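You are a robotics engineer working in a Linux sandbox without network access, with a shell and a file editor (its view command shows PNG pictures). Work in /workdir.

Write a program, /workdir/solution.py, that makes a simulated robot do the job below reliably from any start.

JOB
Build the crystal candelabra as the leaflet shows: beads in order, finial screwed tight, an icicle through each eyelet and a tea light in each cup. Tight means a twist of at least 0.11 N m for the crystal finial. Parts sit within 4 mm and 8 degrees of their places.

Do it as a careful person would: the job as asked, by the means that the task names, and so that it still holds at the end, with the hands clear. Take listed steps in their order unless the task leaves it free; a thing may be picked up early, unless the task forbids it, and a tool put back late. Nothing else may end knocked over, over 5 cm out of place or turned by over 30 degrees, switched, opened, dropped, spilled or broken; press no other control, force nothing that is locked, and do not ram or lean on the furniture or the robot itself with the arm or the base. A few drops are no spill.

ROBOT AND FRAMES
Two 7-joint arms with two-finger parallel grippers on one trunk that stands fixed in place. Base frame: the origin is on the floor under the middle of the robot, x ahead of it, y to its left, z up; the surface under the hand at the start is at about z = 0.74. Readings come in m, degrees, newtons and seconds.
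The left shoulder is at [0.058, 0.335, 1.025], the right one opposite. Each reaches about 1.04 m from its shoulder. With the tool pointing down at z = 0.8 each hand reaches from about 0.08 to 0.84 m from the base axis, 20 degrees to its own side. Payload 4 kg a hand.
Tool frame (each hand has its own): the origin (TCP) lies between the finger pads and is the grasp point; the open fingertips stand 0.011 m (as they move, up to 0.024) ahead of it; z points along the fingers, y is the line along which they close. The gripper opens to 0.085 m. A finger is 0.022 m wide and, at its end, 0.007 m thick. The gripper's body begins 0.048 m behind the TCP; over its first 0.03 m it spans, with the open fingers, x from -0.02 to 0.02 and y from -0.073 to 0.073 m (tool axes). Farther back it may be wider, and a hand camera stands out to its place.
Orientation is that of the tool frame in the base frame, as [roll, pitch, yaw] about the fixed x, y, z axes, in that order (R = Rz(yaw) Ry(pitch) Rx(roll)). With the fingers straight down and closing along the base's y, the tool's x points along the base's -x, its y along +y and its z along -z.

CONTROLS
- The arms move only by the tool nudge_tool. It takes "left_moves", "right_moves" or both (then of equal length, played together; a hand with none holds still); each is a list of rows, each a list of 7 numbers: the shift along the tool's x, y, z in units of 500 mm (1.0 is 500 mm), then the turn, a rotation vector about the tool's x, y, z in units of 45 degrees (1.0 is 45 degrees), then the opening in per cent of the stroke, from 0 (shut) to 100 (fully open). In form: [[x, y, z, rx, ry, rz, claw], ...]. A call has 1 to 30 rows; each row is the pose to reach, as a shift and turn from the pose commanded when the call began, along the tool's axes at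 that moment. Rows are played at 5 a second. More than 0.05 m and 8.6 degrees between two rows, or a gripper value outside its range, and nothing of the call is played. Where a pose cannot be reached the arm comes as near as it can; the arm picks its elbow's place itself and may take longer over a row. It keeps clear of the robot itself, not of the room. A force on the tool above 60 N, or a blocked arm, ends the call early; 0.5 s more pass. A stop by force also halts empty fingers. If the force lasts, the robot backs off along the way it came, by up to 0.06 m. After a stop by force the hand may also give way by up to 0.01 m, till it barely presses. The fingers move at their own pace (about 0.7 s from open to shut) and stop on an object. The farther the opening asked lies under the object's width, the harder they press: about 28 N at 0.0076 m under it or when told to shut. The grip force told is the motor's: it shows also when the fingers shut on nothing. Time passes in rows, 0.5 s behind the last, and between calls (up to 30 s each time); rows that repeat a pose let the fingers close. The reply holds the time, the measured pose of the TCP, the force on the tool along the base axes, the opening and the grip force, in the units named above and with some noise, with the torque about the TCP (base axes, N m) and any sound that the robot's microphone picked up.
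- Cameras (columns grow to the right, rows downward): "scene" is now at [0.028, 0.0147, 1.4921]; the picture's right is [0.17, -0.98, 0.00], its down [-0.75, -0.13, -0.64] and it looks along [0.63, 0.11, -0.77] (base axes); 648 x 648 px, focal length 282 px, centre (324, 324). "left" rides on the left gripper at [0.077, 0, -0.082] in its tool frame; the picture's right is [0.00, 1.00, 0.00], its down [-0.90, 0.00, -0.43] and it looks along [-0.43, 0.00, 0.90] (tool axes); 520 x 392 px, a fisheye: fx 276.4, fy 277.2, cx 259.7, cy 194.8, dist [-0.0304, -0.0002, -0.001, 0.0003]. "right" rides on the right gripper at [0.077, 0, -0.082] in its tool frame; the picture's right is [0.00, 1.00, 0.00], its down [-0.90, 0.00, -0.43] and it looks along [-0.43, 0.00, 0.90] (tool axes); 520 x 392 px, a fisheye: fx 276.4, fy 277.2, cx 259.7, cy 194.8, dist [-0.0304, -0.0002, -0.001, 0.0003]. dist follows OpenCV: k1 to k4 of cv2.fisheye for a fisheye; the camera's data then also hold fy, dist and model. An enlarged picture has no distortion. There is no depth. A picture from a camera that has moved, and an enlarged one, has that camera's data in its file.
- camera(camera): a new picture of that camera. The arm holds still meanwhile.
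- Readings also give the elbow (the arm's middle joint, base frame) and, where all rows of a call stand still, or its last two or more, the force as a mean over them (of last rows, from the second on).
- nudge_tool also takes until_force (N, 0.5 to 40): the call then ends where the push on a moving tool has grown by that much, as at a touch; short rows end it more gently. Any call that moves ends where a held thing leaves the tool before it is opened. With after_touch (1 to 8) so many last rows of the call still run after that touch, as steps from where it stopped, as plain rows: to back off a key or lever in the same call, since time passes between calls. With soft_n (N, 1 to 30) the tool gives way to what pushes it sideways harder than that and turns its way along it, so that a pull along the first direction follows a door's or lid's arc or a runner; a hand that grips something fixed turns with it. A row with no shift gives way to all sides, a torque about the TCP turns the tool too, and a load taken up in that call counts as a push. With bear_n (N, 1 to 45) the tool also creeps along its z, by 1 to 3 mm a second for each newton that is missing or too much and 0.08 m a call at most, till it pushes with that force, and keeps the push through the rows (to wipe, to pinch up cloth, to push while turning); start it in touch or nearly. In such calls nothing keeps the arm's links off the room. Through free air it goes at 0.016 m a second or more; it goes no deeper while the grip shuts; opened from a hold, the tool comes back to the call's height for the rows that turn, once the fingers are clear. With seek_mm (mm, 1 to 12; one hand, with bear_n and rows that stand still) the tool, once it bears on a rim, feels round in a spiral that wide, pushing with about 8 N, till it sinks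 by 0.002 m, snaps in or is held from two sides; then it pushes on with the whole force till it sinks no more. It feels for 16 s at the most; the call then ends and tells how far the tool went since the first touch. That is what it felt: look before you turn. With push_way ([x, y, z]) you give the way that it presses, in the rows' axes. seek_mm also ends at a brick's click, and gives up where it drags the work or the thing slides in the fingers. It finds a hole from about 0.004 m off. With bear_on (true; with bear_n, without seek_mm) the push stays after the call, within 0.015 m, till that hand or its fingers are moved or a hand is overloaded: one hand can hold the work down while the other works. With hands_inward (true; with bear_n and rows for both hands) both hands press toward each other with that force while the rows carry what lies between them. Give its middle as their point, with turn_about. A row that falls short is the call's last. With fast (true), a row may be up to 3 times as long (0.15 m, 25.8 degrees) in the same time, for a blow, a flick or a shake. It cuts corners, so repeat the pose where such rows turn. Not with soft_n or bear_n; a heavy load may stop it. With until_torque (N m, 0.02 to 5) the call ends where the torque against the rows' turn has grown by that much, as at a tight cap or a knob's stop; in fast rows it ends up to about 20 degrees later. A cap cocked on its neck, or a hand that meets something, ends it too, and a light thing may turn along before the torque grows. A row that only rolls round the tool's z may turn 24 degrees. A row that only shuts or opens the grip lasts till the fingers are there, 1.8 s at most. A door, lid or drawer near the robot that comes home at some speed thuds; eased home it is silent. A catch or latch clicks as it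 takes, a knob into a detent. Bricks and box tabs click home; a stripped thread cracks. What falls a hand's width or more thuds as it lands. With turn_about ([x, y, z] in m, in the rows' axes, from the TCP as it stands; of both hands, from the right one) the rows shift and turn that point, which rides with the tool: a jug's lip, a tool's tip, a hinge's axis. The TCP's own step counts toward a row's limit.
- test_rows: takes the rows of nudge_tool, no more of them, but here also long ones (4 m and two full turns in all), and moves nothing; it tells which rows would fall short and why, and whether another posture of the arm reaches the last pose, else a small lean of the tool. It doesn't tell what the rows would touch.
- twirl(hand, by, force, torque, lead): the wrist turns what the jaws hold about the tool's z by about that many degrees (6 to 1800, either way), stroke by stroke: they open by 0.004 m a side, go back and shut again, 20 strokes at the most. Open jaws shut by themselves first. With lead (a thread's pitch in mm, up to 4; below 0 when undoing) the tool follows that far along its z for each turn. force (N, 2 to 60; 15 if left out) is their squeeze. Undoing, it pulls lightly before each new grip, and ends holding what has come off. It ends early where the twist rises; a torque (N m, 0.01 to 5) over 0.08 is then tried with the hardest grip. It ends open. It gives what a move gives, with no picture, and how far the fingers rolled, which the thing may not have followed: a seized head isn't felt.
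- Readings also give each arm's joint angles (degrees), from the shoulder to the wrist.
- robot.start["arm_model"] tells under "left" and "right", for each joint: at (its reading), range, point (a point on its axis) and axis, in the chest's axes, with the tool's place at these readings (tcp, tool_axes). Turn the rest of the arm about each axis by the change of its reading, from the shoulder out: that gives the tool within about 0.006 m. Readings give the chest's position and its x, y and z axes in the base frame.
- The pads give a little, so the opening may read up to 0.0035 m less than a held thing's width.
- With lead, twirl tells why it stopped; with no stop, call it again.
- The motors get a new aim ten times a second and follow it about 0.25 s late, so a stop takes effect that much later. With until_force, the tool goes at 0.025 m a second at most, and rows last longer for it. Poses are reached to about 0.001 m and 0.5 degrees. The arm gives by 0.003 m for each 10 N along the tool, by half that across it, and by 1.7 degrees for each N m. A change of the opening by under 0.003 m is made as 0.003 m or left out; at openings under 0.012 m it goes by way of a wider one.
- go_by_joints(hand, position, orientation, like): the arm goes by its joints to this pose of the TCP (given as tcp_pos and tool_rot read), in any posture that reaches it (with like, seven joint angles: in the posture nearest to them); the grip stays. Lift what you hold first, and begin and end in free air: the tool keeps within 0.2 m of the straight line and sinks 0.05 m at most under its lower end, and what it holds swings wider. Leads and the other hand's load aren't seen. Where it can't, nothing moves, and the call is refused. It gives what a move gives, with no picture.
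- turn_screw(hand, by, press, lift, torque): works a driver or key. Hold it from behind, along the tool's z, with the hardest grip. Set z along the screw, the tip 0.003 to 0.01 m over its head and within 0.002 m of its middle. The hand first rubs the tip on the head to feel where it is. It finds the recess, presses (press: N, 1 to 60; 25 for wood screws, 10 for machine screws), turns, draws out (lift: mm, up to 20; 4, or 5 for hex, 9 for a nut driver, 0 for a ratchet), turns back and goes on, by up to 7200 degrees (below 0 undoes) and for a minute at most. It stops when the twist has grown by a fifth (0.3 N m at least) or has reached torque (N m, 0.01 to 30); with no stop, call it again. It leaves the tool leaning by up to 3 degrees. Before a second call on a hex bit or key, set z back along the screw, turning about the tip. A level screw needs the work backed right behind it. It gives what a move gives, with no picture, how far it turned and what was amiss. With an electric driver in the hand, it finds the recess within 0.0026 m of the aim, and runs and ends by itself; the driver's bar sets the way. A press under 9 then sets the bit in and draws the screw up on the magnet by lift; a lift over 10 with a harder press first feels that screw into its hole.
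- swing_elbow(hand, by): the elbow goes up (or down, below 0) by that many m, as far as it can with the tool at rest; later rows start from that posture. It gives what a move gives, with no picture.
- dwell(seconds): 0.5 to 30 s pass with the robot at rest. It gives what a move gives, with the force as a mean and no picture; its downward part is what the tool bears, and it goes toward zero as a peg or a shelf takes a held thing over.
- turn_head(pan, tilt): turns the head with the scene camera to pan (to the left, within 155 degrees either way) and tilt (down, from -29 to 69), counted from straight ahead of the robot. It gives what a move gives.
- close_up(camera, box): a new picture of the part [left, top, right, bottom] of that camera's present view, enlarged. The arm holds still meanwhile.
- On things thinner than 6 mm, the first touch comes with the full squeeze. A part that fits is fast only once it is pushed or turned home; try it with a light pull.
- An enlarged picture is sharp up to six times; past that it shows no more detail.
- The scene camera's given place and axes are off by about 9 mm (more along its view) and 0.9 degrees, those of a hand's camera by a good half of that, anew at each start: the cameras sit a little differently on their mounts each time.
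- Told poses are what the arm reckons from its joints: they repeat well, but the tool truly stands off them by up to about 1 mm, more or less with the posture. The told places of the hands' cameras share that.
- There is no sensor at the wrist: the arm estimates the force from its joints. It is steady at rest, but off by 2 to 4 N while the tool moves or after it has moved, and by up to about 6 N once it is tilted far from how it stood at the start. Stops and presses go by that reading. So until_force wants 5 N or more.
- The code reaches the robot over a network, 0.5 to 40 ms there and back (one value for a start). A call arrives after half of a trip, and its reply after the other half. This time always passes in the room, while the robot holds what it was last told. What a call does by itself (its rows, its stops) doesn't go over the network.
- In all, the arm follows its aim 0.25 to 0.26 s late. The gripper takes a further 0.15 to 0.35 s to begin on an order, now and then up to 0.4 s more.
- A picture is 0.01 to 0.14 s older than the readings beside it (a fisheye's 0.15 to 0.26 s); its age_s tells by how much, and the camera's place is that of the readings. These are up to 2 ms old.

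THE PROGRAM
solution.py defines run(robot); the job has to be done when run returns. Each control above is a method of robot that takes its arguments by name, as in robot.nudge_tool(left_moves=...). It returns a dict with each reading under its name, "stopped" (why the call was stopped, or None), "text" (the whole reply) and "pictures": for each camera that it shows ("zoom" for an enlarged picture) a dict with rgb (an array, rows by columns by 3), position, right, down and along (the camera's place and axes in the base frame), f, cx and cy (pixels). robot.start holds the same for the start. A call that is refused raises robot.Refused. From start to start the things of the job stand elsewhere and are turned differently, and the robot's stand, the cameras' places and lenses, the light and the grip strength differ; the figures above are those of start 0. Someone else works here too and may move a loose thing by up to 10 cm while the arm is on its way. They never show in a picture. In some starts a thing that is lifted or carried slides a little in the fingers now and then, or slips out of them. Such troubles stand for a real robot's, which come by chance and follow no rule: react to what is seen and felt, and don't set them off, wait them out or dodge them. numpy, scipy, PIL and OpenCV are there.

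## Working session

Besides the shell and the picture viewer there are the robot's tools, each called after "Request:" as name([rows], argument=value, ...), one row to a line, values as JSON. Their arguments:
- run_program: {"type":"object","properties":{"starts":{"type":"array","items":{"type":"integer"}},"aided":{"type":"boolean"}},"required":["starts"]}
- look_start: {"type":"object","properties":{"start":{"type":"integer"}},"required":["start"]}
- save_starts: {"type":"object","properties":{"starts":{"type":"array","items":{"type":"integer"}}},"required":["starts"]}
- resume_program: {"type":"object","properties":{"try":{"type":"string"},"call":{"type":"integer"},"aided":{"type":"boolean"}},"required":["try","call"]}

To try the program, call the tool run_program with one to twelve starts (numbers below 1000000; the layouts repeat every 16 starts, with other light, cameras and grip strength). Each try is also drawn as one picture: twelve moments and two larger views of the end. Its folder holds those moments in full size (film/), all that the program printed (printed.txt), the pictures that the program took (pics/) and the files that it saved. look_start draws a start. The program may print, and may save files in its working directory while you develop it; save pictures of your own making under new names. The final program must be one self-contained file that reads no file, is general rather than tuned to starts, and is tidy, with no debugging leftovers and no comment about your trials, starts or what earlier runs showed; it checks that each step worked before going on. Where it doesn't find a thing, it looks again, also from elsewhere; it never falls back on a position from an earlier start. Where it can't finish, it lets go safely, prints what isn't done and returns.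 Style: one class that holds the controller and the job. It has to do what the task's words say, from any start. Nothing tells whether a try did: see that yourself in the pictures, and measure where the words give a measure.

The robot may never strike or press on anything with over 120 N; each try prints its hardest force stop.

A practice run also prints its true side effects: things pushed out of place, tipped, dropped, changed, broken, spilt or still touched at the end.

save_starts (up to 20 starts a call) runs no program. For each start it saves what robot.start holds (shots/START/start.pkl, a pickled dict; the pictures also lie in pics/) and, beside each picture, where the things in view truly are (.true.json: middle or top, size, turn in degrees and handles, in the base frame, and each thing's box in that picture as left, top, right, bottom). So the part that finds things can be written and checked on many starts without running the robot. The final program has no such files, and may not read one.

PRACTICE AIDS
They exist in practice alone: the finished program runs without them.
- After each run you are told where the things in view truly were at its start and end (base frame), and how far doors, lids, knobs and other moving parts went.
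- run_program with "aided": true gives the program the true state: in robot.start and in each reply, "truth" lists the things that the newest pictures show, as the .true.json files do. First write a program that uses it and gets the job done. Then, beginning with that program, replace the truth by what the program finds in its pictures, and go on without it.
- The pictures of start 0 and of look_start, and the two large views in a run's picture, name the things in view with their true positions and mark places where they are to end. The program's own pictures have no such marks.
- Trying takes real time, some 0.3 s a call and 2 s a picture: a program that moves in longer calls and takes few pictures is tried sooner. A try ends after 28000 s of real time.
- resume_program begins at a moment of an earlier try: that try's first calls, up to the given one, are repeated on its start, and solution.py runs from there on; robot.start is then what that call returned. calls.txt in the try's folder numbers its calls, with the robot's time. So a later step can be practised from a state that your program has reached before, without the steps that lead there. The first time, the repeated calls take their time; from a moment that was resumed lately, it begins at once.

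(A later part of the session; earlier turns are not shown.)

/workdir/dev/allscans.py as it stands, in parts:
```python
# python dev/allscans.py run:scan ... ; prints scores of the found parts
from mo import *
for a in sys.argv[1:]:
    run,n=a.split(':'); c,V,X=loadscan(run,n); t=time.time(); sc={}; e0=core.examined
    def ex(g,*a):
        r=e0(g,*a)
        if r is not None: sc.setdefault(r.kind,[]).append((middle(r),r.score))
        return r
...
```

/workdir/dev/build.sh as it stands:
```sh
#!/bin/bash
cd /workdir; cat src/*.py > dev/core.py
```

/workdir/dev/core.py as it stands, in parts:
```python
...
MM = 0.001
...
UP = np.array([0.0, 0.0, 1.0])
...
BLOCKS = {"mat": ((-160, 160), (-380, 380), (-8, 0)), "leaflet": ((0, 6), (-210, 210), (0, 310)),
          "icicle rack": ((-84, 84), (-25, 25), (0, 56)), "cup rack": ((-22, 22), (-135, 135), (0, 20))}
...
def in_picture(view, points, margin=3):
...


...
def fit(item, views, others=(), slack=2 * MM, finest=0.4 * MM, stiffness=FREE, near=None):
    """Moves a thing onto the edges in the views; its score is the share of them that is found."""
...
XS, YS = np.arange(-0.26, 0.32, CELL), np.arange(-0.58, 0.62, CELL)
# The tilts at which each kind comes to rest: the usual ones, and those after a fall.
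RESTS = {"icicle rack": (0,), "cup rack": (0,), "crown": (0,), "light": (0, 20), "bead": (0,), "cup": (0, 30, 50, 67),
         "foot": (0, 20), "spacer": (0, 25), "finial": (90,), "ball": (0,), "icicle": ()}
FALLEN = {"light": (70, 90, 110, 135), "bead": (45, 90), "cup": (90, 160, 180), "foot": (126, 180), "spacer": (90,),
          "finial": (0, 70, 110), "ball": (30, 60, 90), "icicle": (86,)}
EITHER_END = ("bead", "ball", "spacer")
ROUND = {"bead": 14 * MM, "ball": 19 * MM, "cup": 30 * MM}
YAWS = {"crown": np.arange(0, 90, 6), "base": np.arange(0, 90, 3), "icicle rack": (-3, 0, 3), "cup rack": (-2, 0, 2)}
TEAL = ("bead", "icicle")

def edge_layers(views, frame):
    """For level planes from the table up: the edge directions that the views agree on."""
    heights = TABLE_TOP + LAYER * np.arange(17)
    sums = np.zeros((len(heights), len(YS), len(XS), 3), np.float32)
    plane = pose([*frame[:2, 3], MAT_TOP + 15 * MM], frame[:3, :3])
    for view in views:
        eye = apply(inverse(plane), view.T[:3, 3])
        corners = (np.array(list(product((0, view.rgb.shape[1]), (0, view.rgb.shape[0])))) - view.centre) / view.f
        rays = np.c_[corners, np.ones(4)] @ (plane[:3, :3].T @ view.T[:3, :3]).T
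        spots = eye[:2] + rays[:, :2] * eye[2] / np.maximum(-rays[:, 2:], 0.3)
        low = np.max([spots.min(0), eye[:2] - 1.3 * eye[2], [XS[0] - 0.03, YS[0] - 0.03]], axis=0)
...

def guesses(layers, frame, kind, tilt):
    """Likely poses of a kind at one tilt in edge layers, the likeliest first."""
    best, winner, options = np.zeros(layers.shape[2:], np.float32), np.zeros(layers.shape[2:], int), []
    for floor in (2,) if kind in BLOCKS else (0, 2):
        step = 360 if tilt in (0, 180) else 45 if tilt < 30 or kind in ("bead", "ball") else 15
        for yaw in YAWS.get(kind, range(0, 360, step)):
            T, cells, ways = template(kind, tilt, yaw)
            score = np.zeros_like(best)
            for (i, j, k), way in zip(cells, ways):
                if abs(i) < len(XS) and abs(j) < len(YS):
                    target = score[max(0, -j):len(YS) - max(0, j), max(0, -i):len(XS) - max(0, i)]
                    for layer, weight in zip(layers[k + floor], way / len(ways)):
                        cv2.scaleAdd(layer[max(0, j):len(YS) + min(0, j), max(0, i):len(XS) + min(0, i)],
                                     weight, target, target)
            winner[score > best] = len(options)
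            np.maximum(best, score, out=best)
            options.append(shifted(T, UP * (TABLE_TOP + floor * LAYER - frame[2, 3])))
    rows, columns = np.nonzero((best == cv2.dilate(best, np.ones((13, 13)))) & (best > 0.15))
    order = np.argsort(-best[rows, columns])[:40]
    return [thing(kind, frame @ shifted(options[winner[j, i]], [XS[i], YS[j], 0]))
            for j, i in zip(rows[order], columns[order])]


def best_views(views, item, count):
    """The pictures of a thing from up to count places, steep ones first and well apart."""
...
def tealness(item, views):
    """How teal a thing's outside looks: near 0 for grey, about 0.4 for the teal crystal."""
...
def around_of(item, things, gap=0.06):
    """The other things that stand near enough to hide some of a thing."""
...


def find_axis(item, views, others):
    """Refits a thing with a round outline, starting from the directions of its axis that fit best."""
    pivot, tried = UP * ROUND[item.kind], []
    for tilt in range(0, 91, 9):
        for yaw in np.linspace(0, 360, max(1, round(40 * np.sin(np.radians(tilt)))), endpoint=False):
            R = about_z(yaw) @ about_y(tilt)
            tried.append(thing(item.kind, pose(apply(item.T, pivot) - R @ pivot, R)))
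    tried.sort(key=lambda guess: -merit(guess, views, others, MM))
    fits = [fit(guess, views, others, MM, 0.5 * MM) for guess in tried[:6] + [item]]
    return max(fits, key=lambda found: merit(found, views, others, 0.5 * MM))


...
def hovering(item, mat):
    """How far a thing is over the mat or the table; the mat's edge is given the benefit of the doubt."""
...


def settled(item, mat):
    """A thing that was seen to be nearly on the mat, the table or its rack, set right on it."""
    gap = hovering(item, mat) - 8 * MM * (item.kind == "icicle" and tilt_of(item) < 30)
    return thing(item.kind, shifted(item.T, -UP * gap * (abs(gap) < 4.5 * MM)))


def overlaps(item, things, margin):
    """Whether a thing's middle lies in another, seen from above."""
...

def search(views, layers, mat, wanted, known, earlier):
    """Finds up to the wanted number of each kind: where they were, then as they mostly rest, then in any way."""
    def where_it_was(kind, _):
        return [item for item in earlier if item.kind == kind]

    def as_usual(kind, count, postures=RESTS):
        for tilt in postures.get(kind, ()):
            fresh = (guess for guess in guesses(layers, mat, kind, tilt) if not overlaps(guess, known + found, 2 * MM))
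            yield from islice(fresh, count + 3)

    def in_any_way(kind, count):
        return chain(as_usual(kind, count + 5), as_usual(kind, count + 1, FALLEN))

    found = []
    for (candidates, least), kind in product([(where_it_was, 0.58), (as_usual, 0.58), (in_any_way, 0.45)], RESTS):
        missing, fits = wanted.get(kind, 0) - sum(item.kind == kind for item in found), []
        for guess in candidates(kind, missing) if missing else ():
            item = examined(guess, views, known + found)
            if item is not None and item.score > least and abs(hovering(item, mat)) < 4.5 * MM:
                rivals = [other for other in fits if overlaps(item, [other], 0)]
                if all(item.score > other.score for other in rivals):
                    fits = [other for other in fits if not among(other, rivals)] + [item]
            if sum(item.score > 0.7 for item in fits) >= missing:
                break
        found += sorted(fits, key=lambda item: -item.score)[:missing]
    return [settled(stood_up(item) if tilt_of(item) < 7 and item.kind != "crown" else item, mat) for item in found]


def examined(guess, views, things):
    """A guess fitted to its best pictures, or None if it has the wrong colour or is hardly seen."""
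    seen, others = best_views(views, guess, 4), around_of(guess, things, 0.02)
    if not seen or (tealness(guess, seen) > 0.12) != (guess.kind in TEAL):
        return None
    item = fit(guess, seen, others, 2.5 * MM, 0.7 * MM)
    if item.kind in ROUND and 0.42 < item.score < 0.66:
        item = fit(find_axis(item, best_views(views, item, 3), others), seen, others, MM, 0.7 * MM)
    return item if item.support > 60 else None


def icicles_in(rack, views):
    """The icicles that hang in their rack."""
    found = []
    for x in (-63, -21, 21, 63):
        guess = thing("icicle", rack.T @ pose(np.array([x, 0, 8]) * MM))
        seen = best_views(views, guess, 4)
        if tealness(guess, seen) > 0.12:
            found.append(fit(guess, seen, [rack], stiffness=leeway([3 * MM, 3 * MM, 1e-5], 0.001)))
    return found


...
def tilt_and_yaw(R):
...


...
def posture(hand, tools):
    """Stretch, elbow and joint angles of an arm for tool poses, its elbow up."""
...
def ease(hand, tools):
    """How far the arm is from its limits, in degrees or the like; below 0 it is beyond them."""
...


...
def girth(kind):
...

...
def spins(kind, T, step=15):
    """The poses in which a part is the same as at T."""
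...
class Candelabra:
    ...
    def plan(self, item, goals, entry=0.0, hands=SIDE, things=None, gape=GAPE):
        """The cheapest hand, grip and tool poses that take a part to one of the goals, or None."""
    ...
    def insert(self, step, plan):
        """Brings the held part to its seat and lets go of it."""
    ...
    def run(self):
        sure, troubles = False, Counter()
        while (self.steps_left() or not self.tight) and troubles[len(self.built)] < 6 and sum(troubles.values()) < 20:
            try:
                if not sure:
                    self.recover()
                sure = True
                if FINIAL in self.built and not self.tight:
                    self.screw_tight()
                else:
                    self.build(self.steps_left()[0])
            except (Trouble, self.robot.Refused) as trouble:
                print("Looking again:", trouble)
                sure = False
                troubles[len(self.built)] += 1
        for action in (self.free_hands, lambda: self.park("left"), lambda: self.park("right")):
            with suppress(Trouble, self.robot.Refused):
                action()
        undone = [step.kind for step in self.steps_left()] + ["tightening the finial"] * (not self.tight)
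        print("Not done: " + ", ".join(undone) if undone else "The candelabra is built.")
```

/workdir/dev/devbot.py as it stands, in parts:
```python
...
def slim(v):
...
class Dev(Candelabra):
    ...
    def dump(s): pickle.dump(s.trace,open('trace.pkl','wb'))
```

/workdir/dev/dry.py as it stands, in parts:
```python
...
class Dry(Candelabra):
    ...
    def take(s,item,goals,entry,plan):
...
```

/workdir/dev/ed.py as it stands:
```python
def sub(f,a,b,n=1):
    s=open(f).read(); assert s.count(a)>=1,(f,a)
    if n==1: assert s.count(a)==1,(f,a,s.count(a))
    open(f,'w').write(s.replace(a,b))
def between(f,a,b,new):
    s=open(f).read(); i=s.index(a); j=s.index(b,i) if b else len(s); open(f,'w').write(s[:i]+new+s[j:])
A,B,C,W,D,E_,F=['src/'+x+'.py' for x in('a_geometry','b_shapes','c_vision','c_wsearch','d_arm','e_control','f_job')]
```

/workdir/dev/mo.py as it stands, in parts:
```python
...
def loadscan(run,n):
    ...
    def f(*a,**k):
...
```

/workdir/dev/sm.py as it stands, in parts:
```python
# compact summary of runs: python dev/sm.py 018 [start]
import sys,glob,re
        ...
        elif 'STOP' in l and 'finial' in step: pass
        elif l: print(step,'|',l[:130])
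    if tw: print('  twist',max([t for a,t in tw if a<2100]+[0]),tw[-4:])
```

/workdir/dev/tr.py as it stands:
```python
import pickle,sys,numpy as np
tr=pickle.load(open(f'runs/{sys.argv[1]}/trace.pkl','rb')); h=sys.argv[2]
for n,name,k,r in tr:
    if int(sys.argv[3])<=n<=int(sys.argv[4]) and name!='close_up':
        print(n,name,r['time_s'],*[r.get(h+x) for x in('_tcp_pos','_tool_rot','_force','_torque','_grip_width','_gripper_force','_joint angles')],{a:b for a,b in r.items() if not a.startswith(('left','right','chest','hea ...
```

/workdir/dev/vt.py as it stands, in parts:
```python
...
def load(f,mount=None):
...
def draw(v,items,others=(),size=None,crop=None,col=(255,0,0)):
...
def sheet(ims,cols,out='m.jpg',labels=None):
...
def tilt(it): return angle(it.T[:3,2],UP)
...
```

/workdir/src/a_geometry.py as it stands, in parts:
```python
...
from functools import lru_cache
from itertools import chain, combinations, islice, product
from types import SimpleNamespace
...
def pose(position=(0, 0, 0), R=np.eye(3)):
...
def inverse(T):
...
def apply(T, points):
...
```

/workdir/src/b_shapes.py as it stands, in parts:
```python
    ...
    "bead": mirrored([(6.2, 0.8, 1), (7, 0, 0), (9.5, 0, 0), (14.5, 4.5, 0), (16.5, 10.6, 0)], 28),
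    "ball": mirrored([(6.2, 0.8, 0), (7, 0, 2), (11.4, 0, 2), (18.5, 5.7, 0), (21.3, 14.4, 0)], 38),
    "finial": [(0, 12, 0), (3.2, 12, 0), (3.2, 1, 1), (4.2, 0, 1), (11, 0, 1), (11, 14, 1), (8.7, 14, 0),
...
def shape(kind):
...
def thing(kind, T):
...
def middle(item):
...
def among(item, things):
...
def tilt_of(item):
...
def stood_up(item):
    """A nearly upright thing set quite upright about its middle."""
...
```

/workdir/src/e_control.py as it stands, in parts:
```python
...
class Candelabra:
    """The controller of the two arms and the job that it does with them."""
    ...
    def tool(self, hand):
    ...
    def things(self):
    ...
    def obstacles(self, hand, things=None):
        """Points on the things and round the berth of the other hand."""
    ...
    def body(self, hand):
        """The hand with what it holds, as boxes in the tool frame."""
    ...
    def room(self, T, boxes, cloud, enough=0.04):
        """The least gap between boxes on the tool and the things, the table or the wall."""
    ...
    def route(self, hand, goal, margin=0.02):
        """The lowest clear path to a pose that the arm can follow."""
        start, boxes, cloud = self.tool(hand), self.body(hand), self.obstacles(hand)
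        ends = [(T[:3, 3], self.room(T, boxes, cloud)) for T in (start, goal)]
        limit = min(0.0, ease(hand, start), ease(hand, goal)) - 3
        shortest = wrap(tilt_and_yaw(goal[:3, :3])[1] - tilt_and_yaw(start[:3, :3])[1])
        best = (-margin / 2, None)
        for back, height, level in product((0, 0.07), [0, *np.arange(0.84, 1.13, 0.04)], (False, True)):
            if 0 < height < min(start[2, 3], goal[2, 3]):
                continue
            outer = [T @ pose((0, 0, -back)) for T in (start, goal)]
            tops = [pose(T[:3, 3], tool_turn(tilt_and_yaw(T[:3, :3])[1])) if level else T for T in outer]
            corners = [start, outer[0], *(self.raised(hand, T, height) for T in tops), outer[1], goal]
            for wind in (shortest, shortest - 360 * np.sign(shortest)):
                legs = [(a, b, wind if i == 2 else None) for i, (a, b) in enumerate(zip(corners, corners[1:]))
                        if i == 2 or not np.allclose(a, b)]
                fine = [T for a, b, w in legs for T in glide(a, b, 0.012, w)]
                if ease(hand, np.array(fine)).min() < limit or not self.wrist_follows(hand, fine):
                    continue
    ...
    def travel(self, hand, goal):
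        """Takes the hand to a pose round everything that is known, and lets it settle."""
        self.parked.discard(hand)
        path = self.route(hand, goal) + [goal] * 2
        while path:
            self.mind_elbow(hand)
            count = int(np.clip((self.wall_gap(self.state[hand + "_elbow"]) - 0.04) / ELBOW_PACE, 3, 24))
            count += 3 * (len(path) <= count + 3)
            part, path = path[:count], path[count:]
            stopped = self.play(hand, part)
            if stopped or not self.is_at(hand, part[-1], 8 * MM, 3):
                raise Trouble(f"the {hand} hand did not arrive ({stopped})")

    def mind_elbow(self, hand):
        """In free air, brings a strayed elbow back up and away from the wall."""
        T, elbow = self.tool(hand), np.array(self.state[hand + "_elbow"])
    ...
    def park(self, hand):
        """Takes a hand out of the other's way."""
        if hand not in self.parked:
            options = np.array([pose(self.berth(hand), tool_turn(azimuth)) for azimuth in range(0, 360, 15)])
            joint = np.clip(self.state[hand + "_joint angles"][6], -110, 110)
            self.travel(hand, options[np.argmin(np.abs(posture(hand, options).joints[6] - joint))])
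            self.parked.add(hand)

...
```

```bash
cd /workdir && python - <<'E'
import sys; sys.path.insert(0,'dev')
from ed import *
sub(W,'"finial": (90,), "ball": (0,), "icicle": ()}','"finial": (90,), "ball": (), "icicle": ()}')
sub(W,'"ball": (30, 60, 90)','"ball": (0, 45, 90)')
sub(W,'[(where_it_was, 0.58), (as_usual, 0.58), (in_any_way, 0.45)]','[(where_it_was, 0.55), (as_usual, 0.6), (in_any_way, 0.48)]')
sub(W,'item.score > 0.7 for item in fits','item.score > 0.76 for item in fits')
between(W,'def examined','def icicles_in','''def examined(guess, views, things):
    """A guess fitted to its best pictures, scoring more in a usual posture; None if it cannot be that thing."""
    seen, others = best_views(views, guess, 4), around_of(guess, things, 0.02)
    low, high = TINTS.get(guess.kind, (-0.13, 0.12))
    if not seen or not low < tealness(guess, seen) < high:
        return None
    item = fit(guess, seen, others, 2.5 * MM, 0.7 * MM)
    if item.kind in ROUND and 0.42 < item.score < 0.66:
        item = fit(find_axis(item, best_views(views, item, 3), others), seen, others, MM, 0.7 * MM)
    item.score += 0.1 * any(abs(tilt_of(item) - tilt) < 12 for tilt in RESTS[item.kind])
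    return item if item.support > 60 else None


''')
sub(W,'TEAL = ("bead", "icicle")','TINTS = {"bead": (0.12, 1), "icicle": (0.12, 1), "light": (-1, 0.12), "icicle rack": (-1, 0.12), "cup rack": (-1, 0.12)}')
E
bash dev/build.sh
export OMP_NUM_THREADS=1 OPENBLAS_NUM_THREADS=1; (python dev/allscans.py 012_start1:1 012_start10:1 012_start6:1 012_start8:1 015_start0:1 015_start0:2 015_start11:1 015_start4:1 015_start1:2 > o1.txt 2>&1 &  python dev/allscans.py 018_start12:1 018_start12:2 018_start12:4 018_start2:1 018_start3:1 018_start3:6 018_start5:1 018_start7:1 018_start9:1 > o2.txt 2>&1; wait); cat o1.txt o2.txt; python - <<'E'
import json
for s in range(16):
    T=json.load(open(f'shots/{s}/pics/000_scene.true.json')); T=T if isinstance(T,list) else T['things']
    print(s,[(t['name'].split()[-1],t['tilt']) for t in T if t['tilt']>5],end='; ')
E
```

```text
012_start1:1 59 ba60 be88 be85 cr77 cu80@49 cu79 cu76 cu71 fi82@89 fo80 li91@17 li83@21 li69 li67 sp77 sp76 
012_start10:1 80 ba66 be89 be87 cr77 cu91 cu84 cu81 cu70 fi82@88 fo82 li86@22 li83@25 li82@18 li72 sp87 sp75 
012_start6:1 46 be88 be87 cr81 cu79 cu77 cu73 cu64@35 fi77@88 fo79 li92@18 li89@16 li86@25 li77 sp77 sp74 {'ball': 1}
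012_start8:1 14 ba62 be91 be75@93 cr82 cu88 cu83 cu83 cu77@10 fi85@88 fo86 li85@15 li75 li74 li73 sp81 sp79@18 
015_start0:1 49 ba58 be83 be78 cr79 cu86 cu83 cu81 cu76 fi82@89 fo78@18 li80@15 li74 li70 li69 sp79 sp77 
015_start0:2 11 be80 cr78 cu84 cu80 cu78 cu62@50 fi82@88 li78@15 li72 li70 li70 
015_start11:1 52 ba60 be85 be82 cr82 cu85 cu75@49 cu69@67 cu67@50 fi85@90 fo83 li92@18 li72 li68 li66 sp81 sp78@22 
015_start4:1 62 ba52 be86 be78 cr84 cu83 cu83 cu79 cu73 fi69@90 fo83 li93@22 li83@17 li69 li68 sp80 sp79 
015_start1:2 16 ba61 be82 cr78 cu82 cu79@49 cu79 cu74 fi83@86 li88@20 li86@18 li77 li73 sp75 
018_start12:1 69 ba61 be88 be88 cr79 cu77 cu74 cu74 cu71 fi83@86 fo69 li91@24 li79 li61 li61 sp79 sp69 
018_start12:2 11 be86 cr80 cu77 cu76 cu76 cu76 fi80@90 li93@24 li75 li68 li67 
018_start12:4 18 cu79 cu76 cu75 cu74 fi86@83 li92@23 li77 li64 li62 
018_start2:1 19 ba64 be91 be85 cr79 cu84 cu84 cu83 cu77 fi85@89 fo84 li96@22 li84 li76 li65 sp85 sp77 
018_start3:1 19 ba60 be87 be83 cr81 cu84@49 cu83 cu83 cu80 fi85@90 fo84 li94@19 li90@18 li80 li67 sp79 sp74 
018_start3:6 17 ba61 be87 cr84 cu85@50 cu84 cu84 cu79 fi88@89 li89@19 li87@20 li80 li75 sp80 
018_start5:1 87 ba58 be82 cr70 cu79 cu74 cu74 cu65@46 fi81@86 fo76 li86@22 li68 li62 li57 sp70 sp69@10 {'bead': 1}
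018_start7:1 12 ba48 be85 be82 cr74 cu82 cu80 cu77 cu76 fi89@88 fo84 li81@19 li78@14 li68 li67 sp80 sp77 
018_start9:1 12 ba49 be89 be78 cr82 cu85 cu82 cu78 cu77 fi87@87 fo83 li94@24 li77 li71 li68 sp78 sp78 
0 [('foot', 18), ('light', 15)]; 1 [('cup', 50), ('light', 18)]; 2 [('light', 22)]; 3 [('cup', 50), ('light', 19), ('light', 20)]; 4 [('ball', 180), ('light', 23), ('light', 17)]; 5 [('cup', 50), ('light', 23)]; 6 [('light', 25), ('cup', 34), ('light', 16)]; 7 [('ball', 180), ('light', 15), ('light', 19)]; 8 [('bead', 90), ('spacer', 19), ('light', 16)]; 9 [('ball', 180), ('bead', 180), ('light', 25)]; 10 [('bead', 180), ('light', 22), ('light', 18)]; 11 [('spacer', 20), ('cup', 67), ('cup', 50), ('light', 18)]; 12 [('light', 24)]; 13 [('light', 17)]; 14 [('spacer', 27), ('spacer', 30), ('light', 21)]; 15 [('spacer', 31), ('cup', 50), ('light', 23)]; 
```

```bash
cd /workdir && cat > dev/t19.py <<'E'
from mo import *
import json
ims=[];lab=[];keep=[]
for run in ('018_start7','018_start9','012_start6','015_start4','018_start2','018_start5'):
    s=int(run.split('start')[1]); T=json.load(open(f'shots/{s}/pics/000_scene.true.json')); T=T if isinstance(T,list) else T['things']
    c,V,X=loadscan(run,1); p=np.array([t for t in T if 'ball' in t['name']][0]['centre'])
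    g=thing('ball',pose(p-shape('ball').centre)); seen=best_views(V,g,4); f=fit(g,seen,(),2.5*MM,.7*MM); keep.append((f,[slim(v) for v in seen]))
    for v in ([v for v in seen if in_picture(v,p,40)]*3)[:3]: ims.append(draw(v,[f],size=300,crop=(p,.028))); lab.append(f'{s} {f.score:.2f}')
    if s==5:
        w=pickle.load(open('/tmp/w_018_start5_1.pkl','rb'))
        for t in T:
            if 'bead' in t['name']:
                g=thing('bead',pose(t['centre']-shape('bead').centre)); it=examined(g,V,[]); print(t['centre'],it.score,tilt(it),hovering(it,w['mat']),apply(inverse(w['mat']),middle(it)),[o.kind for o in w['loose']+w['scenery'] if overlaps(it,[o],2*MM)])
pickle.dump(keep,open('/tmp/balls.pkl','wb'))
sheet(ims,6,'m.jpg',lab)
E
python dev/t19.py
```

```text
[0.445, -0.238, 0.762] 0.8165387874698374 1.0834921304710627 -0.002009547049101945 [-0.1584 -0.2107  0.0122] ['bead']
[0.434, -0.028, 0.762] 0.6610406512528862 2.892017405800307 -0.009394286358094472 [-0.1588 -0.0018  0.0051] []
```

View /workdir/m.jpg

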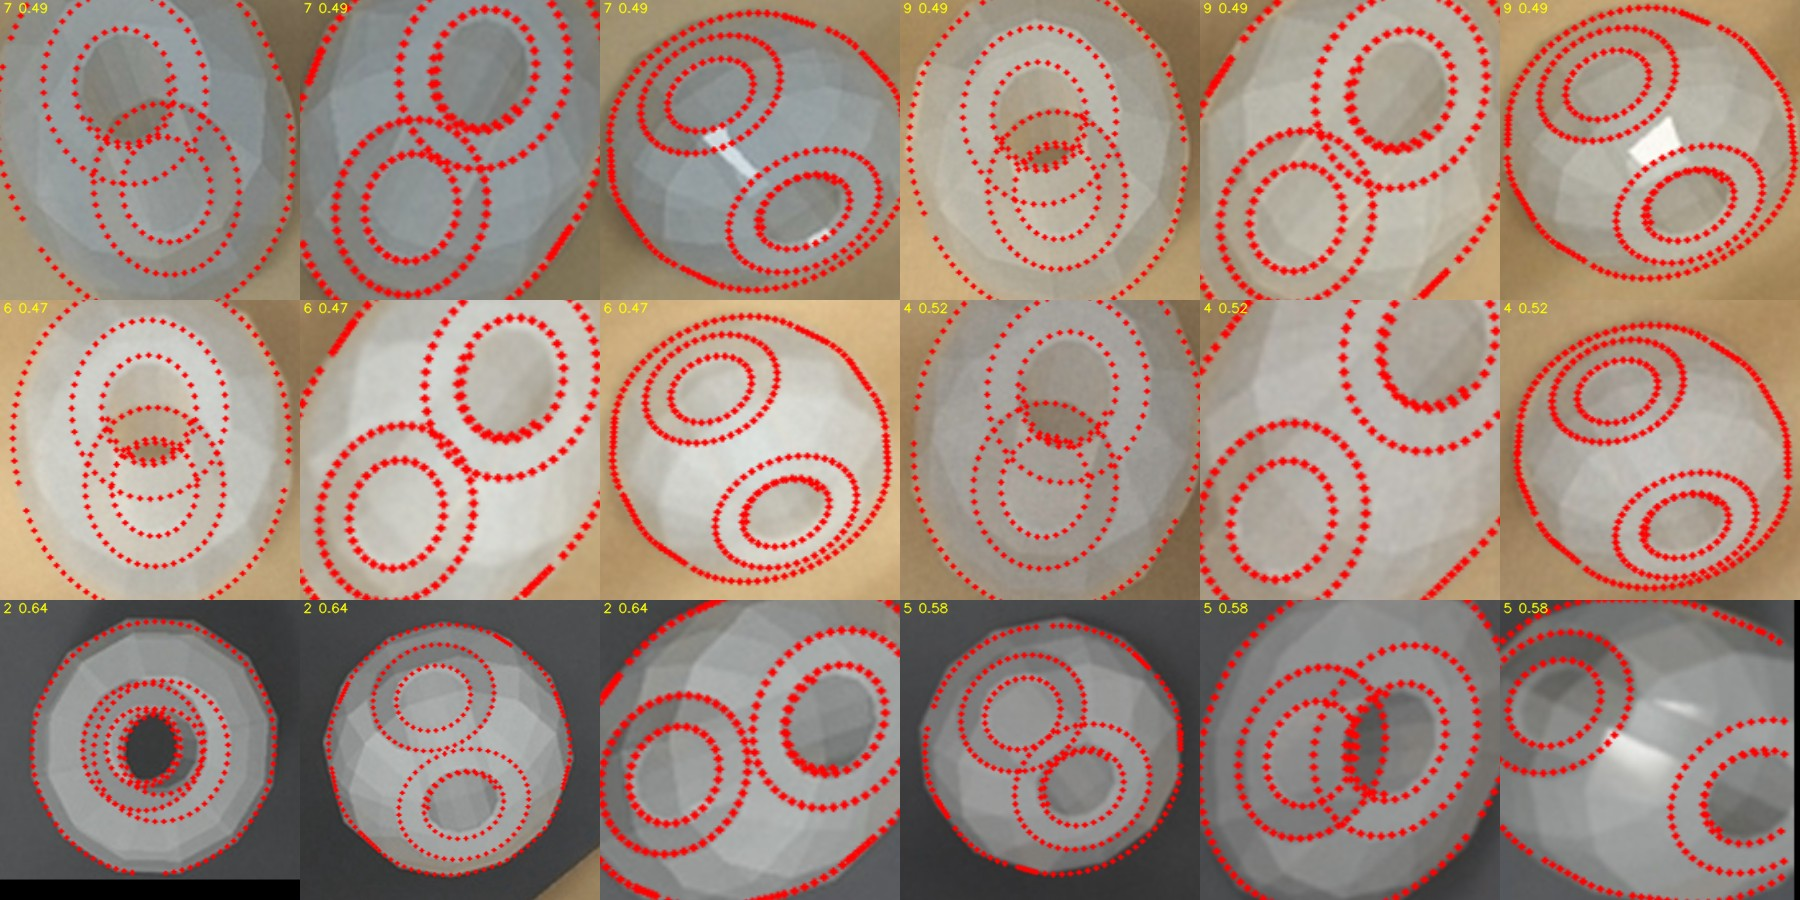

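```bash
cd /workdir && python - <<'E'
import sys; sys.path.insert(0,'dev')
from ed import *
sub(B,'(7, 0, 2), (11.4, 0, 2), (18.5','(7, 0, 1), (11.5, 0, 0), (18.5')
E
bash dev/build.sh; cat > dev/t20.py <<'E'
from mo import *
ims=[];lab=[]
c,V,X=loadscan('018_start5',1); p=np.array([0.434,-0.028,0.762])
g=thing('bead',pose(p-shape('bead').centre)); seen=best_views(V,g,4); f=fit(g,seen,(),2.5*MM,.7*MM); print(f.score,middle(f)-p,len(seen))
for it in (g,f):
  for v in (seen*6)[:6]: ims.append(draw(v,[it],size=240,crop=(p,.035))); lab.append(str(v.T[:3,3].round(2)))
sheet(ims,6,'m.jpg',lab)
E
python dev/t20.py
```

```text
0.5552569089948756 [-0.0013 -0.0009 -0.0047] 7
```

View /workdir/m.jpg

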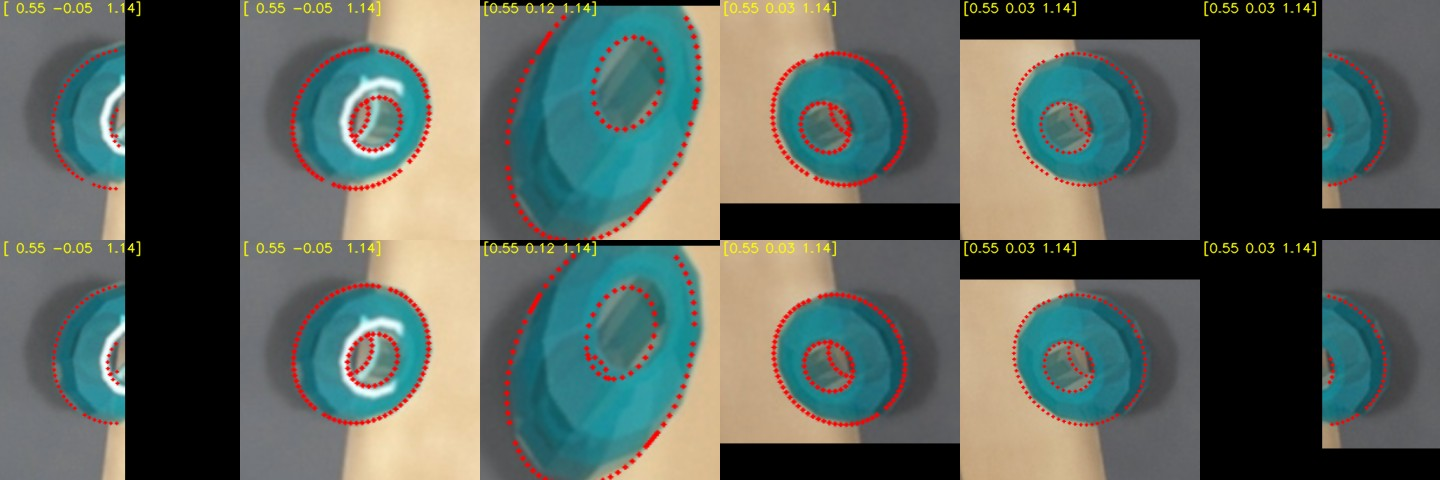

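```bash
cd /workdir && python - <<'E'
import sys; sys.path.insert(0,'dev')
from ed import *
sub(W,'np.arange(17)','np.arange(21)')
sub(W,'''def guesses(layers, frame, kind, tilt):
    """Likely poses of a kind at one tilt in edge layers, the likeliest first."""''','''def guesses(layers, frame, kind, tilt, floors=FLOORS):
    """Likely poses of a kind at one tilt in edge layers, the likeliest first."""''')
sub(W,'for floor in (2,) if kind in BLOCKS else (0, 2):','for floor in FLOORS[1:] if kind in BLOCKS else floors:')
sub(W,'if abs(i) < len(XS) and abs(j) < len(YS):','if abs(i) < len(XS) and abs(j) < len(YS) and k + floor < len(layers):')
sub(W,'''# The tilts at which''','''# The layers of the table and the mat, and those of the tops of the base and the racks.
FLOORS, TOPS = (0, 2), (5, 7, 16)
# The tilts at which''')
sub(W,'''def settled(item, mat):''','''def settled(item, mat, within=4.5 * MM):''')
sub(W,'(abs(gap) < 4.5 * MM)))','(abs(gap) < within)))')
between(W,'def search(','def icicles_in','''def search(views, layers, mat, wanted, known, earlier):
    """Finds up to the wanted number of each kind: where they were, as they mostly rest, in any way, on other things."""
    def fresh(kind, tilts, count, floors=FLOORS):
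        taken = found + known * (floors == FLOORS)
        for tilt in tilts:
            yield from islice((guess for guess in guesses(layers, mat, kind, tilt, floors)
                               if not overlaps(guess, taken, 2 * MM)), count)

    found = []
    rounds = [(0.55, lambda kind, _: [item for item in earlier if item.kind == kind]),
              (0.60, lambda kind, count: fresh(kind, RESTS[kind], count + 3)),
              (0.48, lambda kind, count: fresh(kind, RESTS[kind] + FALLEN.get(kind, ()), count + 6)),
              (0.48, lambda kind, count: fresh(kind, RESTS[kind] + FALLEN.get(kind, ()), count + 3, TOPS))]
    for (least, candidates), kind in product(rounds, RESTS):
        missing, fits = wanted.get(kind, 0) - sum(item.kind == kind for item in found), []
        for guess in candidates(kind, missing) if missing else ():
            item = examined(guess, views, mat, known + found)
            if item is not None and item.score > least and not overlaps(item, found, 0):
                rivals = [other for other in fits if overlaps(item, [other], 0)]
                if all(item.score > other.score for other in rivals):
                    fits = [other for other in fits if not among(other, rivals)] + [item]
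            if sum(item.score > 0.76 for item in fits) >= missing:
                break
        found += sorted(fits, key=lambda item: -item.score)[:missing]
    return [settled(stood_up(item) if tilt_of(item) < 7 and item.kind != "crown" else item, mat, 10 * MM)
            for item in found]


def examined(guess, views, mat, things):
    """A guess fitted to its best pictures, scoring more if it rests as usual; None if it cannot be that thing."""
    seen, others = best_views(views, guess, 4), around_of(guess, things, 0.02)
    low, high = TINTS.get(guess.kind, (-0.13, 0.12))
    if not seen or not low < tealness(guess, seen) < high:
        return None
    item = fit(guess, seen, others, 2.5 * MM, 0.7 * MM)
    if item.kind in ROUND and 0.42 < item.score < 0.66:
        item = fit(find_axis(item, best_views(views, item, 3), others), seen, others, MM, 0.7 * MM)
    item.score += 0.1 * any(abs(tilt_of(item) - tilt) < 12 for tilt in RESTS[item.kind])
    item.score -= 0.15 * (abs(hovering(item, mat)) > 10 * MM)
    return item if item.support > 60 else None


''')
sub(W,'''    if not seen or not low''','''    if not seen or not low''')
sub(W,'and not overlaps(item, found, 0):','and not overlaps(item, parts + found, 0):')
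sub(W,'''    found = []
    rounds''','''    parts, found = [item for item in known if item.kind in FALLEN], []
    rounds''')
sub(A,'import chain, combinations','import combinations')
E
bash dev/build.sh
grep -n "no clear way" -B12 -A3 runs/018_start2/log.txt | grep -v refit | cut -c1-170; python dev/tr.py 018_start2 left 262 266 | cut -c1-230
```

```text
57-[240 278s] STEP 6 crown real 552 cpu 33
58-[240 278s] take crown [0.596 0.228 0.758] tilt 1 seat left 0 1.3
59-[245 287s]   fit measure crown 0.59 n2494 d[-0.3  0.4 -0.3] w[-0.8  0.5 -0. ]
60-[248 292s]   fit take crown 0.61 n1173 d[ 0.2 -0.  -0.3] w[ 0.1 -0.  -0. ]
61-[251 298s]  took pitch 0 lift -3.5 lean 0,0 drop 0 w 0.0259 F 22.2
62-[255 304s]   fit find_seat base 0.68 n189 d[-0.   0.6 -0.4] w[0. 0. 0.]
63-[257 306s]   fit check_grip crown 0.70 n1017 d[-0.5  0.4  0.4] w[-0.1  0.1 -0.1]
64-[257 306s]   fit check_grip crown 0.70 n1017 d[-0.5  0.4  0.4] w[-0.1  0.1 -0.1] slid
65-[259 312s]  lower left 1.2 off [-0.4 -0. ] [-0.6, 0.0, 4.8]
66-[265 318s]   fit confirm crown 0.64 n2449 d[-0.3  0.1  1.1] w[-0.1 -0.1  0.2]
67-[265 318s] STEP 7 bead real 658 cpu 37
68-[265 318s] take bead [ 0.539 -0.069  0.762] tilt 0 seat left -36 2.7
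69:[265 318s] PRINT Looking again: no clear way for the left hand
262 nudge_tool 316.9 [0.6212, 0.0075, 0.9826] [-179.9, 0.4, 103.0] [0.6, -2.7, -0.2] [0.38, 0.1, -0.03] 0.0355 0.1 [33.9, 52.1, 15.0, 36.8, -12.2, 91.9, -128.1] {}
264 nudge_tool 318.4 [0.5851, -0.0463, 0.9826] [-179.9, 0.4, 103.0] [-0.5, 0.3, 1.2] [0.0, 0.01, -0.01] 0.0355 0.0 [39.8, 51.8, 15.0, 37.4, -12.2, 91.6, -133.7] {}
266 nudge_tool 321.1 [0.5851, -0.0463, 0.9828] [-179.9, 0.4, 103.0] [-0.6, 0.3, 1.3] [-0.01, 0.0, -0.01] 0.0462 0.1 [39.8, 51.8, 15.0, 37.4, -12.2, 91.6, -133.7] {}
```

```bash
cd /workdir && cat > dev/off.py <<'E'
from vt import *
def at(run,ck,call=None):
    s=int(run.split('start')[1]); c=Candelabra(SimpleNamespace(start=pickle.load(open(f'/workdir/shots/{s%16}/start.pkl','rb'))))
    vars(c).update(pickle.load(open(f'/workdir/runs/{run}/ck{ck}.pkl','rb')))
    for n,name,k,r in pickle.load(open(f'/workdir/runs/{run}/trace.pkl','rb')):
        if n<=(call or ck): c.state.update(r)
    return c
def pp(T): return f'{T[:3,3].round(3)} tilt {np.degrees(tilt_and_yaw(T[:3,:3])[0]).round(0)[:2]} yaw {tilt_and_yaw(T[:3,:3])[1]:.0f}'
E
cat > /tmp/a.py <<'E'
import sys; sys.path.insert(0,'/workdir/dev')
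from off import *
c=at('018_start2',265); step=STEPS[6]; it=[i for i in c.loose if i.kind=='bead'][0]
p=c.plan(it,spins('bead',c.built[0].T@step.T),step.entry); print(p.hand,p.grip.pitch,pp(p.pick),ease('left',p.pick)); c.opening['left']=girth('bead')+GAPE
def tv(h,V):
    print('from',pp(c.tool(h)),ease(h,c.tool(h)),'to',pp(V),ease(h,V),np.round(posture(h,V).joints),c.room(V,c.body(h),c.obstacles(h)),np.round(posture(h,c.tool(h)).joints)); c.route(h,V)
c.travel=tv; c.park=lambda h:0
c.take(it,None,0,p)
E
python /tmp/a.py 2>&1 | grep -v '^ '; cat dev/dry.py
```

```text
left -36 [ 0.534 -0.072  0.779] tilt [ 15. -33.] yaw 25 40.38628946016232
from [ 0.585 -0.046  0.983] tilt [-0.  0.] yaw -77 11.252012051367167 to [ 0.502 -0.033  0.848] tilt [ 15. -33.] yaw 25 41.62969190338518 [ 51.  46. -11.  89.  56.  57.  59.] 0.021419612238799107 [  33.   52.   -9.   36.    7.   92. -142.]
Traceback (most recent call last):
core.Trouble: no clear way for the left hand
# kinematic dry run of the planner on saved worlds
import sys,os; sys.path.insert(0,'/workdir/dev')
from devbot import *
def nofit(item,*a,**k): return SimpleNamespace(kind=item.kind,T=item.T.copy(),score=1,support=999)
core.fit=nofit
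class Refused(Exception): pass
class Dry(Candelabra):
    def __init__(s,n):
        st=pickle.load(open(f'/workdir/shots/{n%16}/start.pkl','rb'))
        super().__init__(SimpleNamespace(start=st,Refused=Refused)); vars(s).update(pickle.load(open(f'/workdir/dev/world{n}.pkl','rb'))); s.built=dict(enumerate(s.built)) if isinstance(s.built,list) else s.built; s.rows=0; s.calls=0; s.looks=0; s.grasp=None
    def call(s,name,**k):
        s.calls+=1
        if name=='nudge_tool':
            h='left' if 'left_moves' in k else 'right'; T0=s.tool(h); j=s.state[h+'_joint angles'][6]; s.rows+=len(k[h+'_moves'])+2.5; prev=np.eye(4)
            for r in k[h+'_moves']:
                P=pose(np.array(r[:3])*.5,turn(np.radians(np.array(r[3:6])*45))); d=inverse(prev)@P; prev=P
                assert np.linalg.norm(d[:3,3])<.05 and np.degrees(np.linalg.norm(turn_vector(d[:3,:3])))<(24 if np.linalg.norm(d[:3,3])<1e-6 and d[2,2]>.99999 else 8.6),'row too long'
                T=T0@P; a=posture(h,T); j+=wrap(a.joints[6]-j)
            s.state[h+'_tcp_pos']=T[:3,3]; s.state[h+'_tool_rot']=Rotation.from_matrix(T[:3,:3]).as_euler('xyz',degrees=True)
            s.state[h+'_joint angles']=[*a.joints[:6],j]; s.state[h+'_elbow']=a.elbow; w=r[6]/100*STROKE
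            s.state[h+'_grip_width']=w+SQUEEZE if s.grasp and h==s.grasp[0] and abs(w+SQUEEZE-girth(s.grasp[1]))<1e-4 else w
        return dict(stopped='x' if name=='twirl' else None,text='')
    def stroke(s,hand,T,deg): s.move(hand,T); s.roll(hand,deg,PRESS); s.screwed+=deg; return s.screwed>2200
    def find_candelabra(s,*a): pass
    def look(s,*a): s.looks+=1; return SimpleNamespace(hands=[(s.tool(h),s.width(h)) for h in SIDE])
    def take(s,item,goals,entry,plan):
        s.grasp=(plan.hand,item.kind); t0=tilt_of(item); p=super().take(item,goals,entry,plan)
        lean=lambda T:angle(T[:3,2],-UP)
        s.out.append(f"{'' if entry else '>'}{item.kind}{'' if t0<5 else f'@{t0:.0f}'}:"+('NONE' if p is None else f"{p.hand[0]}{p.grip.pitch}"+(f'({lean(p.pick):.0f},{lean(p.place):.0f})' if p.grip.pitch or t0>5 else '')+(f'd{p.drop*1e3:.0f}' if p.drop else '')+f' {p.cost:.1f}'))
        return p
if __name__=='__main__':
  core.print=lambda *a:None
  for n in map(int,sys.argv[1:]):
    c=Dry(n); c.out=[]; t=time.time()
    try:
        c.park('right'); c.park('left')
        for st in STEPS:
            c.build(st)
            if st.number==FINIAL: c.screw_tight()
    except Trouble as e: c.out.append('TROUBLE '+str(e))
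    print(n,f'cpu {time.time()-t:.0f} robot {c.rows/5:.0f}s calls {c.calls} looks {c.looks}',' | '.join(c.out),flush=True)
```

```bash
cd /workdir && cat >> /tmp/a.py <<'E'
E
sed -i 's/^c.travel=tv; /wf=c.wrist_follows\ndef wf2(h,P):\n    r=wf(h,P); j=np.unwrap(posture(h,np.array(P)).joints[6],period=360); R=[c.room(T,c.body(h),c.obstacles(h)) for T in P]; print("w",r,j[[0,-1]].round(),j.min().round(),max(T[2,3] for T in P).round(2),round(min(R),3),pp(P[np.argmin(R)])); return r\nc.wrist_follows=wf2\nc.travel=tv; /' /tmp/a.py; python /tmp/a.py 2>&1 | grep '^w' | sort | uniq | awk 'NR%3==0' | head -20
```

```text
w False [-141. -301.] -301.0 1.04 0.003 [ 0.502 -0.033  0.893] tilt [ 15. -33.] yaw 25
w False [-142. -301.] -301.0 0.98 -0.002 [ 0.53  -0.037  0.893] tilt [0. 0.] yaw -9
w False [-142. -301.] -301.0 0.98 0.008 [ 0.524 -0.036  0.907] tilt [0. 0.] yaw -2
w False [-142. -301.] -301.0 1.12 0.004 [ 0.502 -0.033  0.895] tilt [ 13. -27.] yaw 25
w False [-150. -301.] -301.0 0.98 -0.001 [ 0.518 -0.035  0.899] tilt [ 12. -26.] yaw 6
w True [-135.   59.] -135.0 0.98 -0.007 [ 0.513 -0.034  0.866] tilt [ 13. -28.] yaw 59
w True [-141.   59.] -141.0 1.0 0.003 [ 0.502 -0.033  0.895] tilt [ 15. -33.] yaw 25
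w True [-141.   59.] -141.0 1.04 0.004 [ 0.502 -0.033  0.893] tilt [ 12. -25.] yaw 25
w True [-142.   59.] -142.0 0.98 -0.008 [ 0.509 -0.034  0.859] tilt [0. 0.] yaw 46
w True [-142.   59.] -142.0 1.08 0.004 [ 0.502 -0.033  0.894] tilt [ 12. -26.] yaw 25
```

```bash
cd /workdir && python - <<'E'
import sys; sys.path.insert(0,'dev')
from ed import *
sub(E_,'''        best = (-margin / 2, None)
        for back, height, level in product((0, 0.07), [0, *np.arange(0.84, 1.13, 0.04)], (False, True)):''','''        best, backs = (-0.7 * margin, None), [(0, 0), (0.07, 0.07), (0, 0.07), (0.07, 0)]
        for back, height, level in product(backs, [0, *np.arange(0.84, 1.13, 0.04)], (False, True)):''')
sub(E_,'outer = [T @ pose((0, 0, -back)) for T in (start, goal)]','outer = [T @ pose(-UP * by) for T, by in zip((start, goal), back)]')
sub(E_,'''        self.parked.discard(hand)
        path = self.route(hand, goal) + [goal] * 2
        while path:''','''        try:
            path = self.route(hand, goal)
        except Trouble:
            self.park(hand)
            path = self.route(hand, goal)
        self.parked.discard(hand)
        self.go_along(hand, path)

    def go_along(self, hand, path):
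        """Runs a path in pieces between which the elbow is kept off the wall."""
        path = path + path[-1:] * 2
        while path:''')
sub(E_,'''            self.travel(hand, options[np.argmin(np.abs(posture(hand, options).joints[6] - joint))])
''','''            goal = options[np.argmin(np.abs(posture(hand, options).joints[6] - joint))]
            self.go_along(hand, self.route(hand, goal))
''')
sub(F,'troubles[len(self.built)] < 6 and sum(troubles.values()) < 20','troubles[len(self.built)] < 12')
s=open('dev/sm.py').read()
s=s.replace("        elif l: print","        elif l.startswith('  ') or 'left the tool' in l and 'STOP' in l: pass\n        elif l: print").replace("l[:130]","l.replace('PRINT Looking again','T').replace('; the commanded pose is now the measured one','')[:150]")
open('dev/sm.py','w').write(s)
E
bash dev/build.sh; export OMP_NUM_THREADS=1 OPENBLAS_NUM_THREADS=1; (python dev/dry.py 0 6 > o1.txt 2>&1 &  python dev/allscans.py 018_start5:1 012_start6:1 018_start7:1 018_start12:1 > o2.txt 2>&1; wait); cut -c1-700 o1.txt o2.txt; cat solution.py
```

```text
Traceback (most recent call last):
  File "/workdir/dev/dry.py", line 38, in <module>
    c.build(st)
    ~~~~~~~^^^^
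  File "/workdir/dev/core.py", line 1705, in build
    self.insert(step, self.fetch(step))
                      ~~~~~~~~~~^^^^^^
  File "/workdir/dev/core.py", line 1598, in fetch
    if plan := self.take(plans[0][0], goals, step.entry, plans[0][1]):
               ~~~~~~~~~^^^^^^^^^^^^^^^^^^^^^^^^^^^^^^^^^^^^^^^^^^^^^
  File "/workdir/dev/dry.py", line 27, in take
    s.grasp=(plan.hand,item.kind); t0=tilt_of(item); p=super().take(item,goals,entry,plan)
                                                       ~~~~~~~~~~~~^^^^^^^^^^^^^^^^^^^^^^^
  File "/workdir/dev/core.py", line 1471, in take
    seen = self.measure(item, views)
  File "/workdir/dev/core.py", line 1459, in measure
    seen = find_axis(seen, views, others)
  File "/workdir/dev/core.py", line 654, in find_axis
    tried.sort(key=lambda guess: -merit(guess, views, others, MM))
    ~~~~~~~~~~^^^^^^^^^^^^^^^^^^^^^^^^^^^^^^^^^^^^^^^^^^^^^^^^^^^^
  File "/workdir/dev/core.py", line 654, in <lambda>
    tried.sort(key=lambda guess: -merit(guess, views, others, MM))
                                  ~~~~~^^^^^^^^^^^^^^^^^^^^^^^^^^
  File "/workdir/dev/core.py", line 663, in merit
    points, across = seen_outline(item, view, others)
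                     ~~~~~~~~~~~~^^^^^^^^^^^^^^^^^^^^
  File "/workdir/dev/core.py", line 367, in seen_outline
    eye = view.T[:3, 3]
          ^^^^^^
AttributeError: 'types.SimpleNamespace' object has no attribute 'T'
018_start5:1 83 ba72 be82 cr70 cu79 cu74 cu74 cu65@46 fi81@86 fo76 li86@22 li68 li62 li57 sp70 sp69@10 
012_start6:1 47 ba60 be88 be87 cr81 cu79 cu77 cu73 cu64@35 fi77@88 fo79 li92@18 li89@16 li86@25 li77 sp77 sp74 
018_start7:1 14 ba61 be85 be82 cr74 cu82 cu80 cu77 cu76 fi89@88 fo84 li81@19 li78@14 li68 li67 sp80 sp77 
018_start12:1 69 ba73 be88 be88 cr79 cu77 cu74 cu74 cu71 fi83@86 fo69 li91@24 li79 li61 li61 sp79 sp69 
import sys
sys.path.insert(0,'/workdir/dev')
from full import *
def run(robot): go(robot)
```

```bash
cd /workdir && python - <<'E'
import sys; sys.path.insert(0,'dev')
from ed import *
sub(W,'def find_axis(item, views, others):','def find_axis(item, views, others, step):')
sub(W,'''range(0, 91, 9):
        for yaw in np.linspace(0, 360, max(1, round(40 * np''','''range(0, 91, step):
        for yaw in np.linspace(0, 360, max(1, round(360 / step * np''')
sub(W,'best_views(views, item, 3), others), seen','best_views(views, item, 3), others, 18), seen')
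sub(F,'find_axis(seen, views, others)','find_axis(seen, views, others, 9)')
sub('dev/dry.py','core.fit=nofit','core.fit=core.find_axis=nofit')
E
bash dev/build.sh; export OMP_NUM_THREADS=1 OPENBLAS_NUM_THREADS=1; python dev/dry.py 6 | cut -c1-700
```

```text
6 cpu 18 robot 904s calls 481 looks 172 foot:r-45(45,45) 5.1 | bead:r24(24,24)d10 1.9 | spacer:r0d52 2.9 | ball:r0d32 1.1 | spacer:r-12(12,12)d1 1.9 | crown:l0 0.6 | bead:r0 0.7 | >finial@88:r75(13,13) 1.4 | >finial@88:r45(43,45) 4.1 | finial:r0 0.3 | icicle:r0 0.3 | icicle:l0 0.2 | icicle:l0 0.2 | icicle:l0 0.5 | cup:l0 0.3 | cup:l-12(12,12) 0.7 | cup:r0 0.4 | cup@66:r24(42,24) 2.2 | light:r0 1.2 | light@18:l0(18,0) 1.2 | light@25:r0(25,0) 1.5 | light@16:l-24(8,24) 3.1
```

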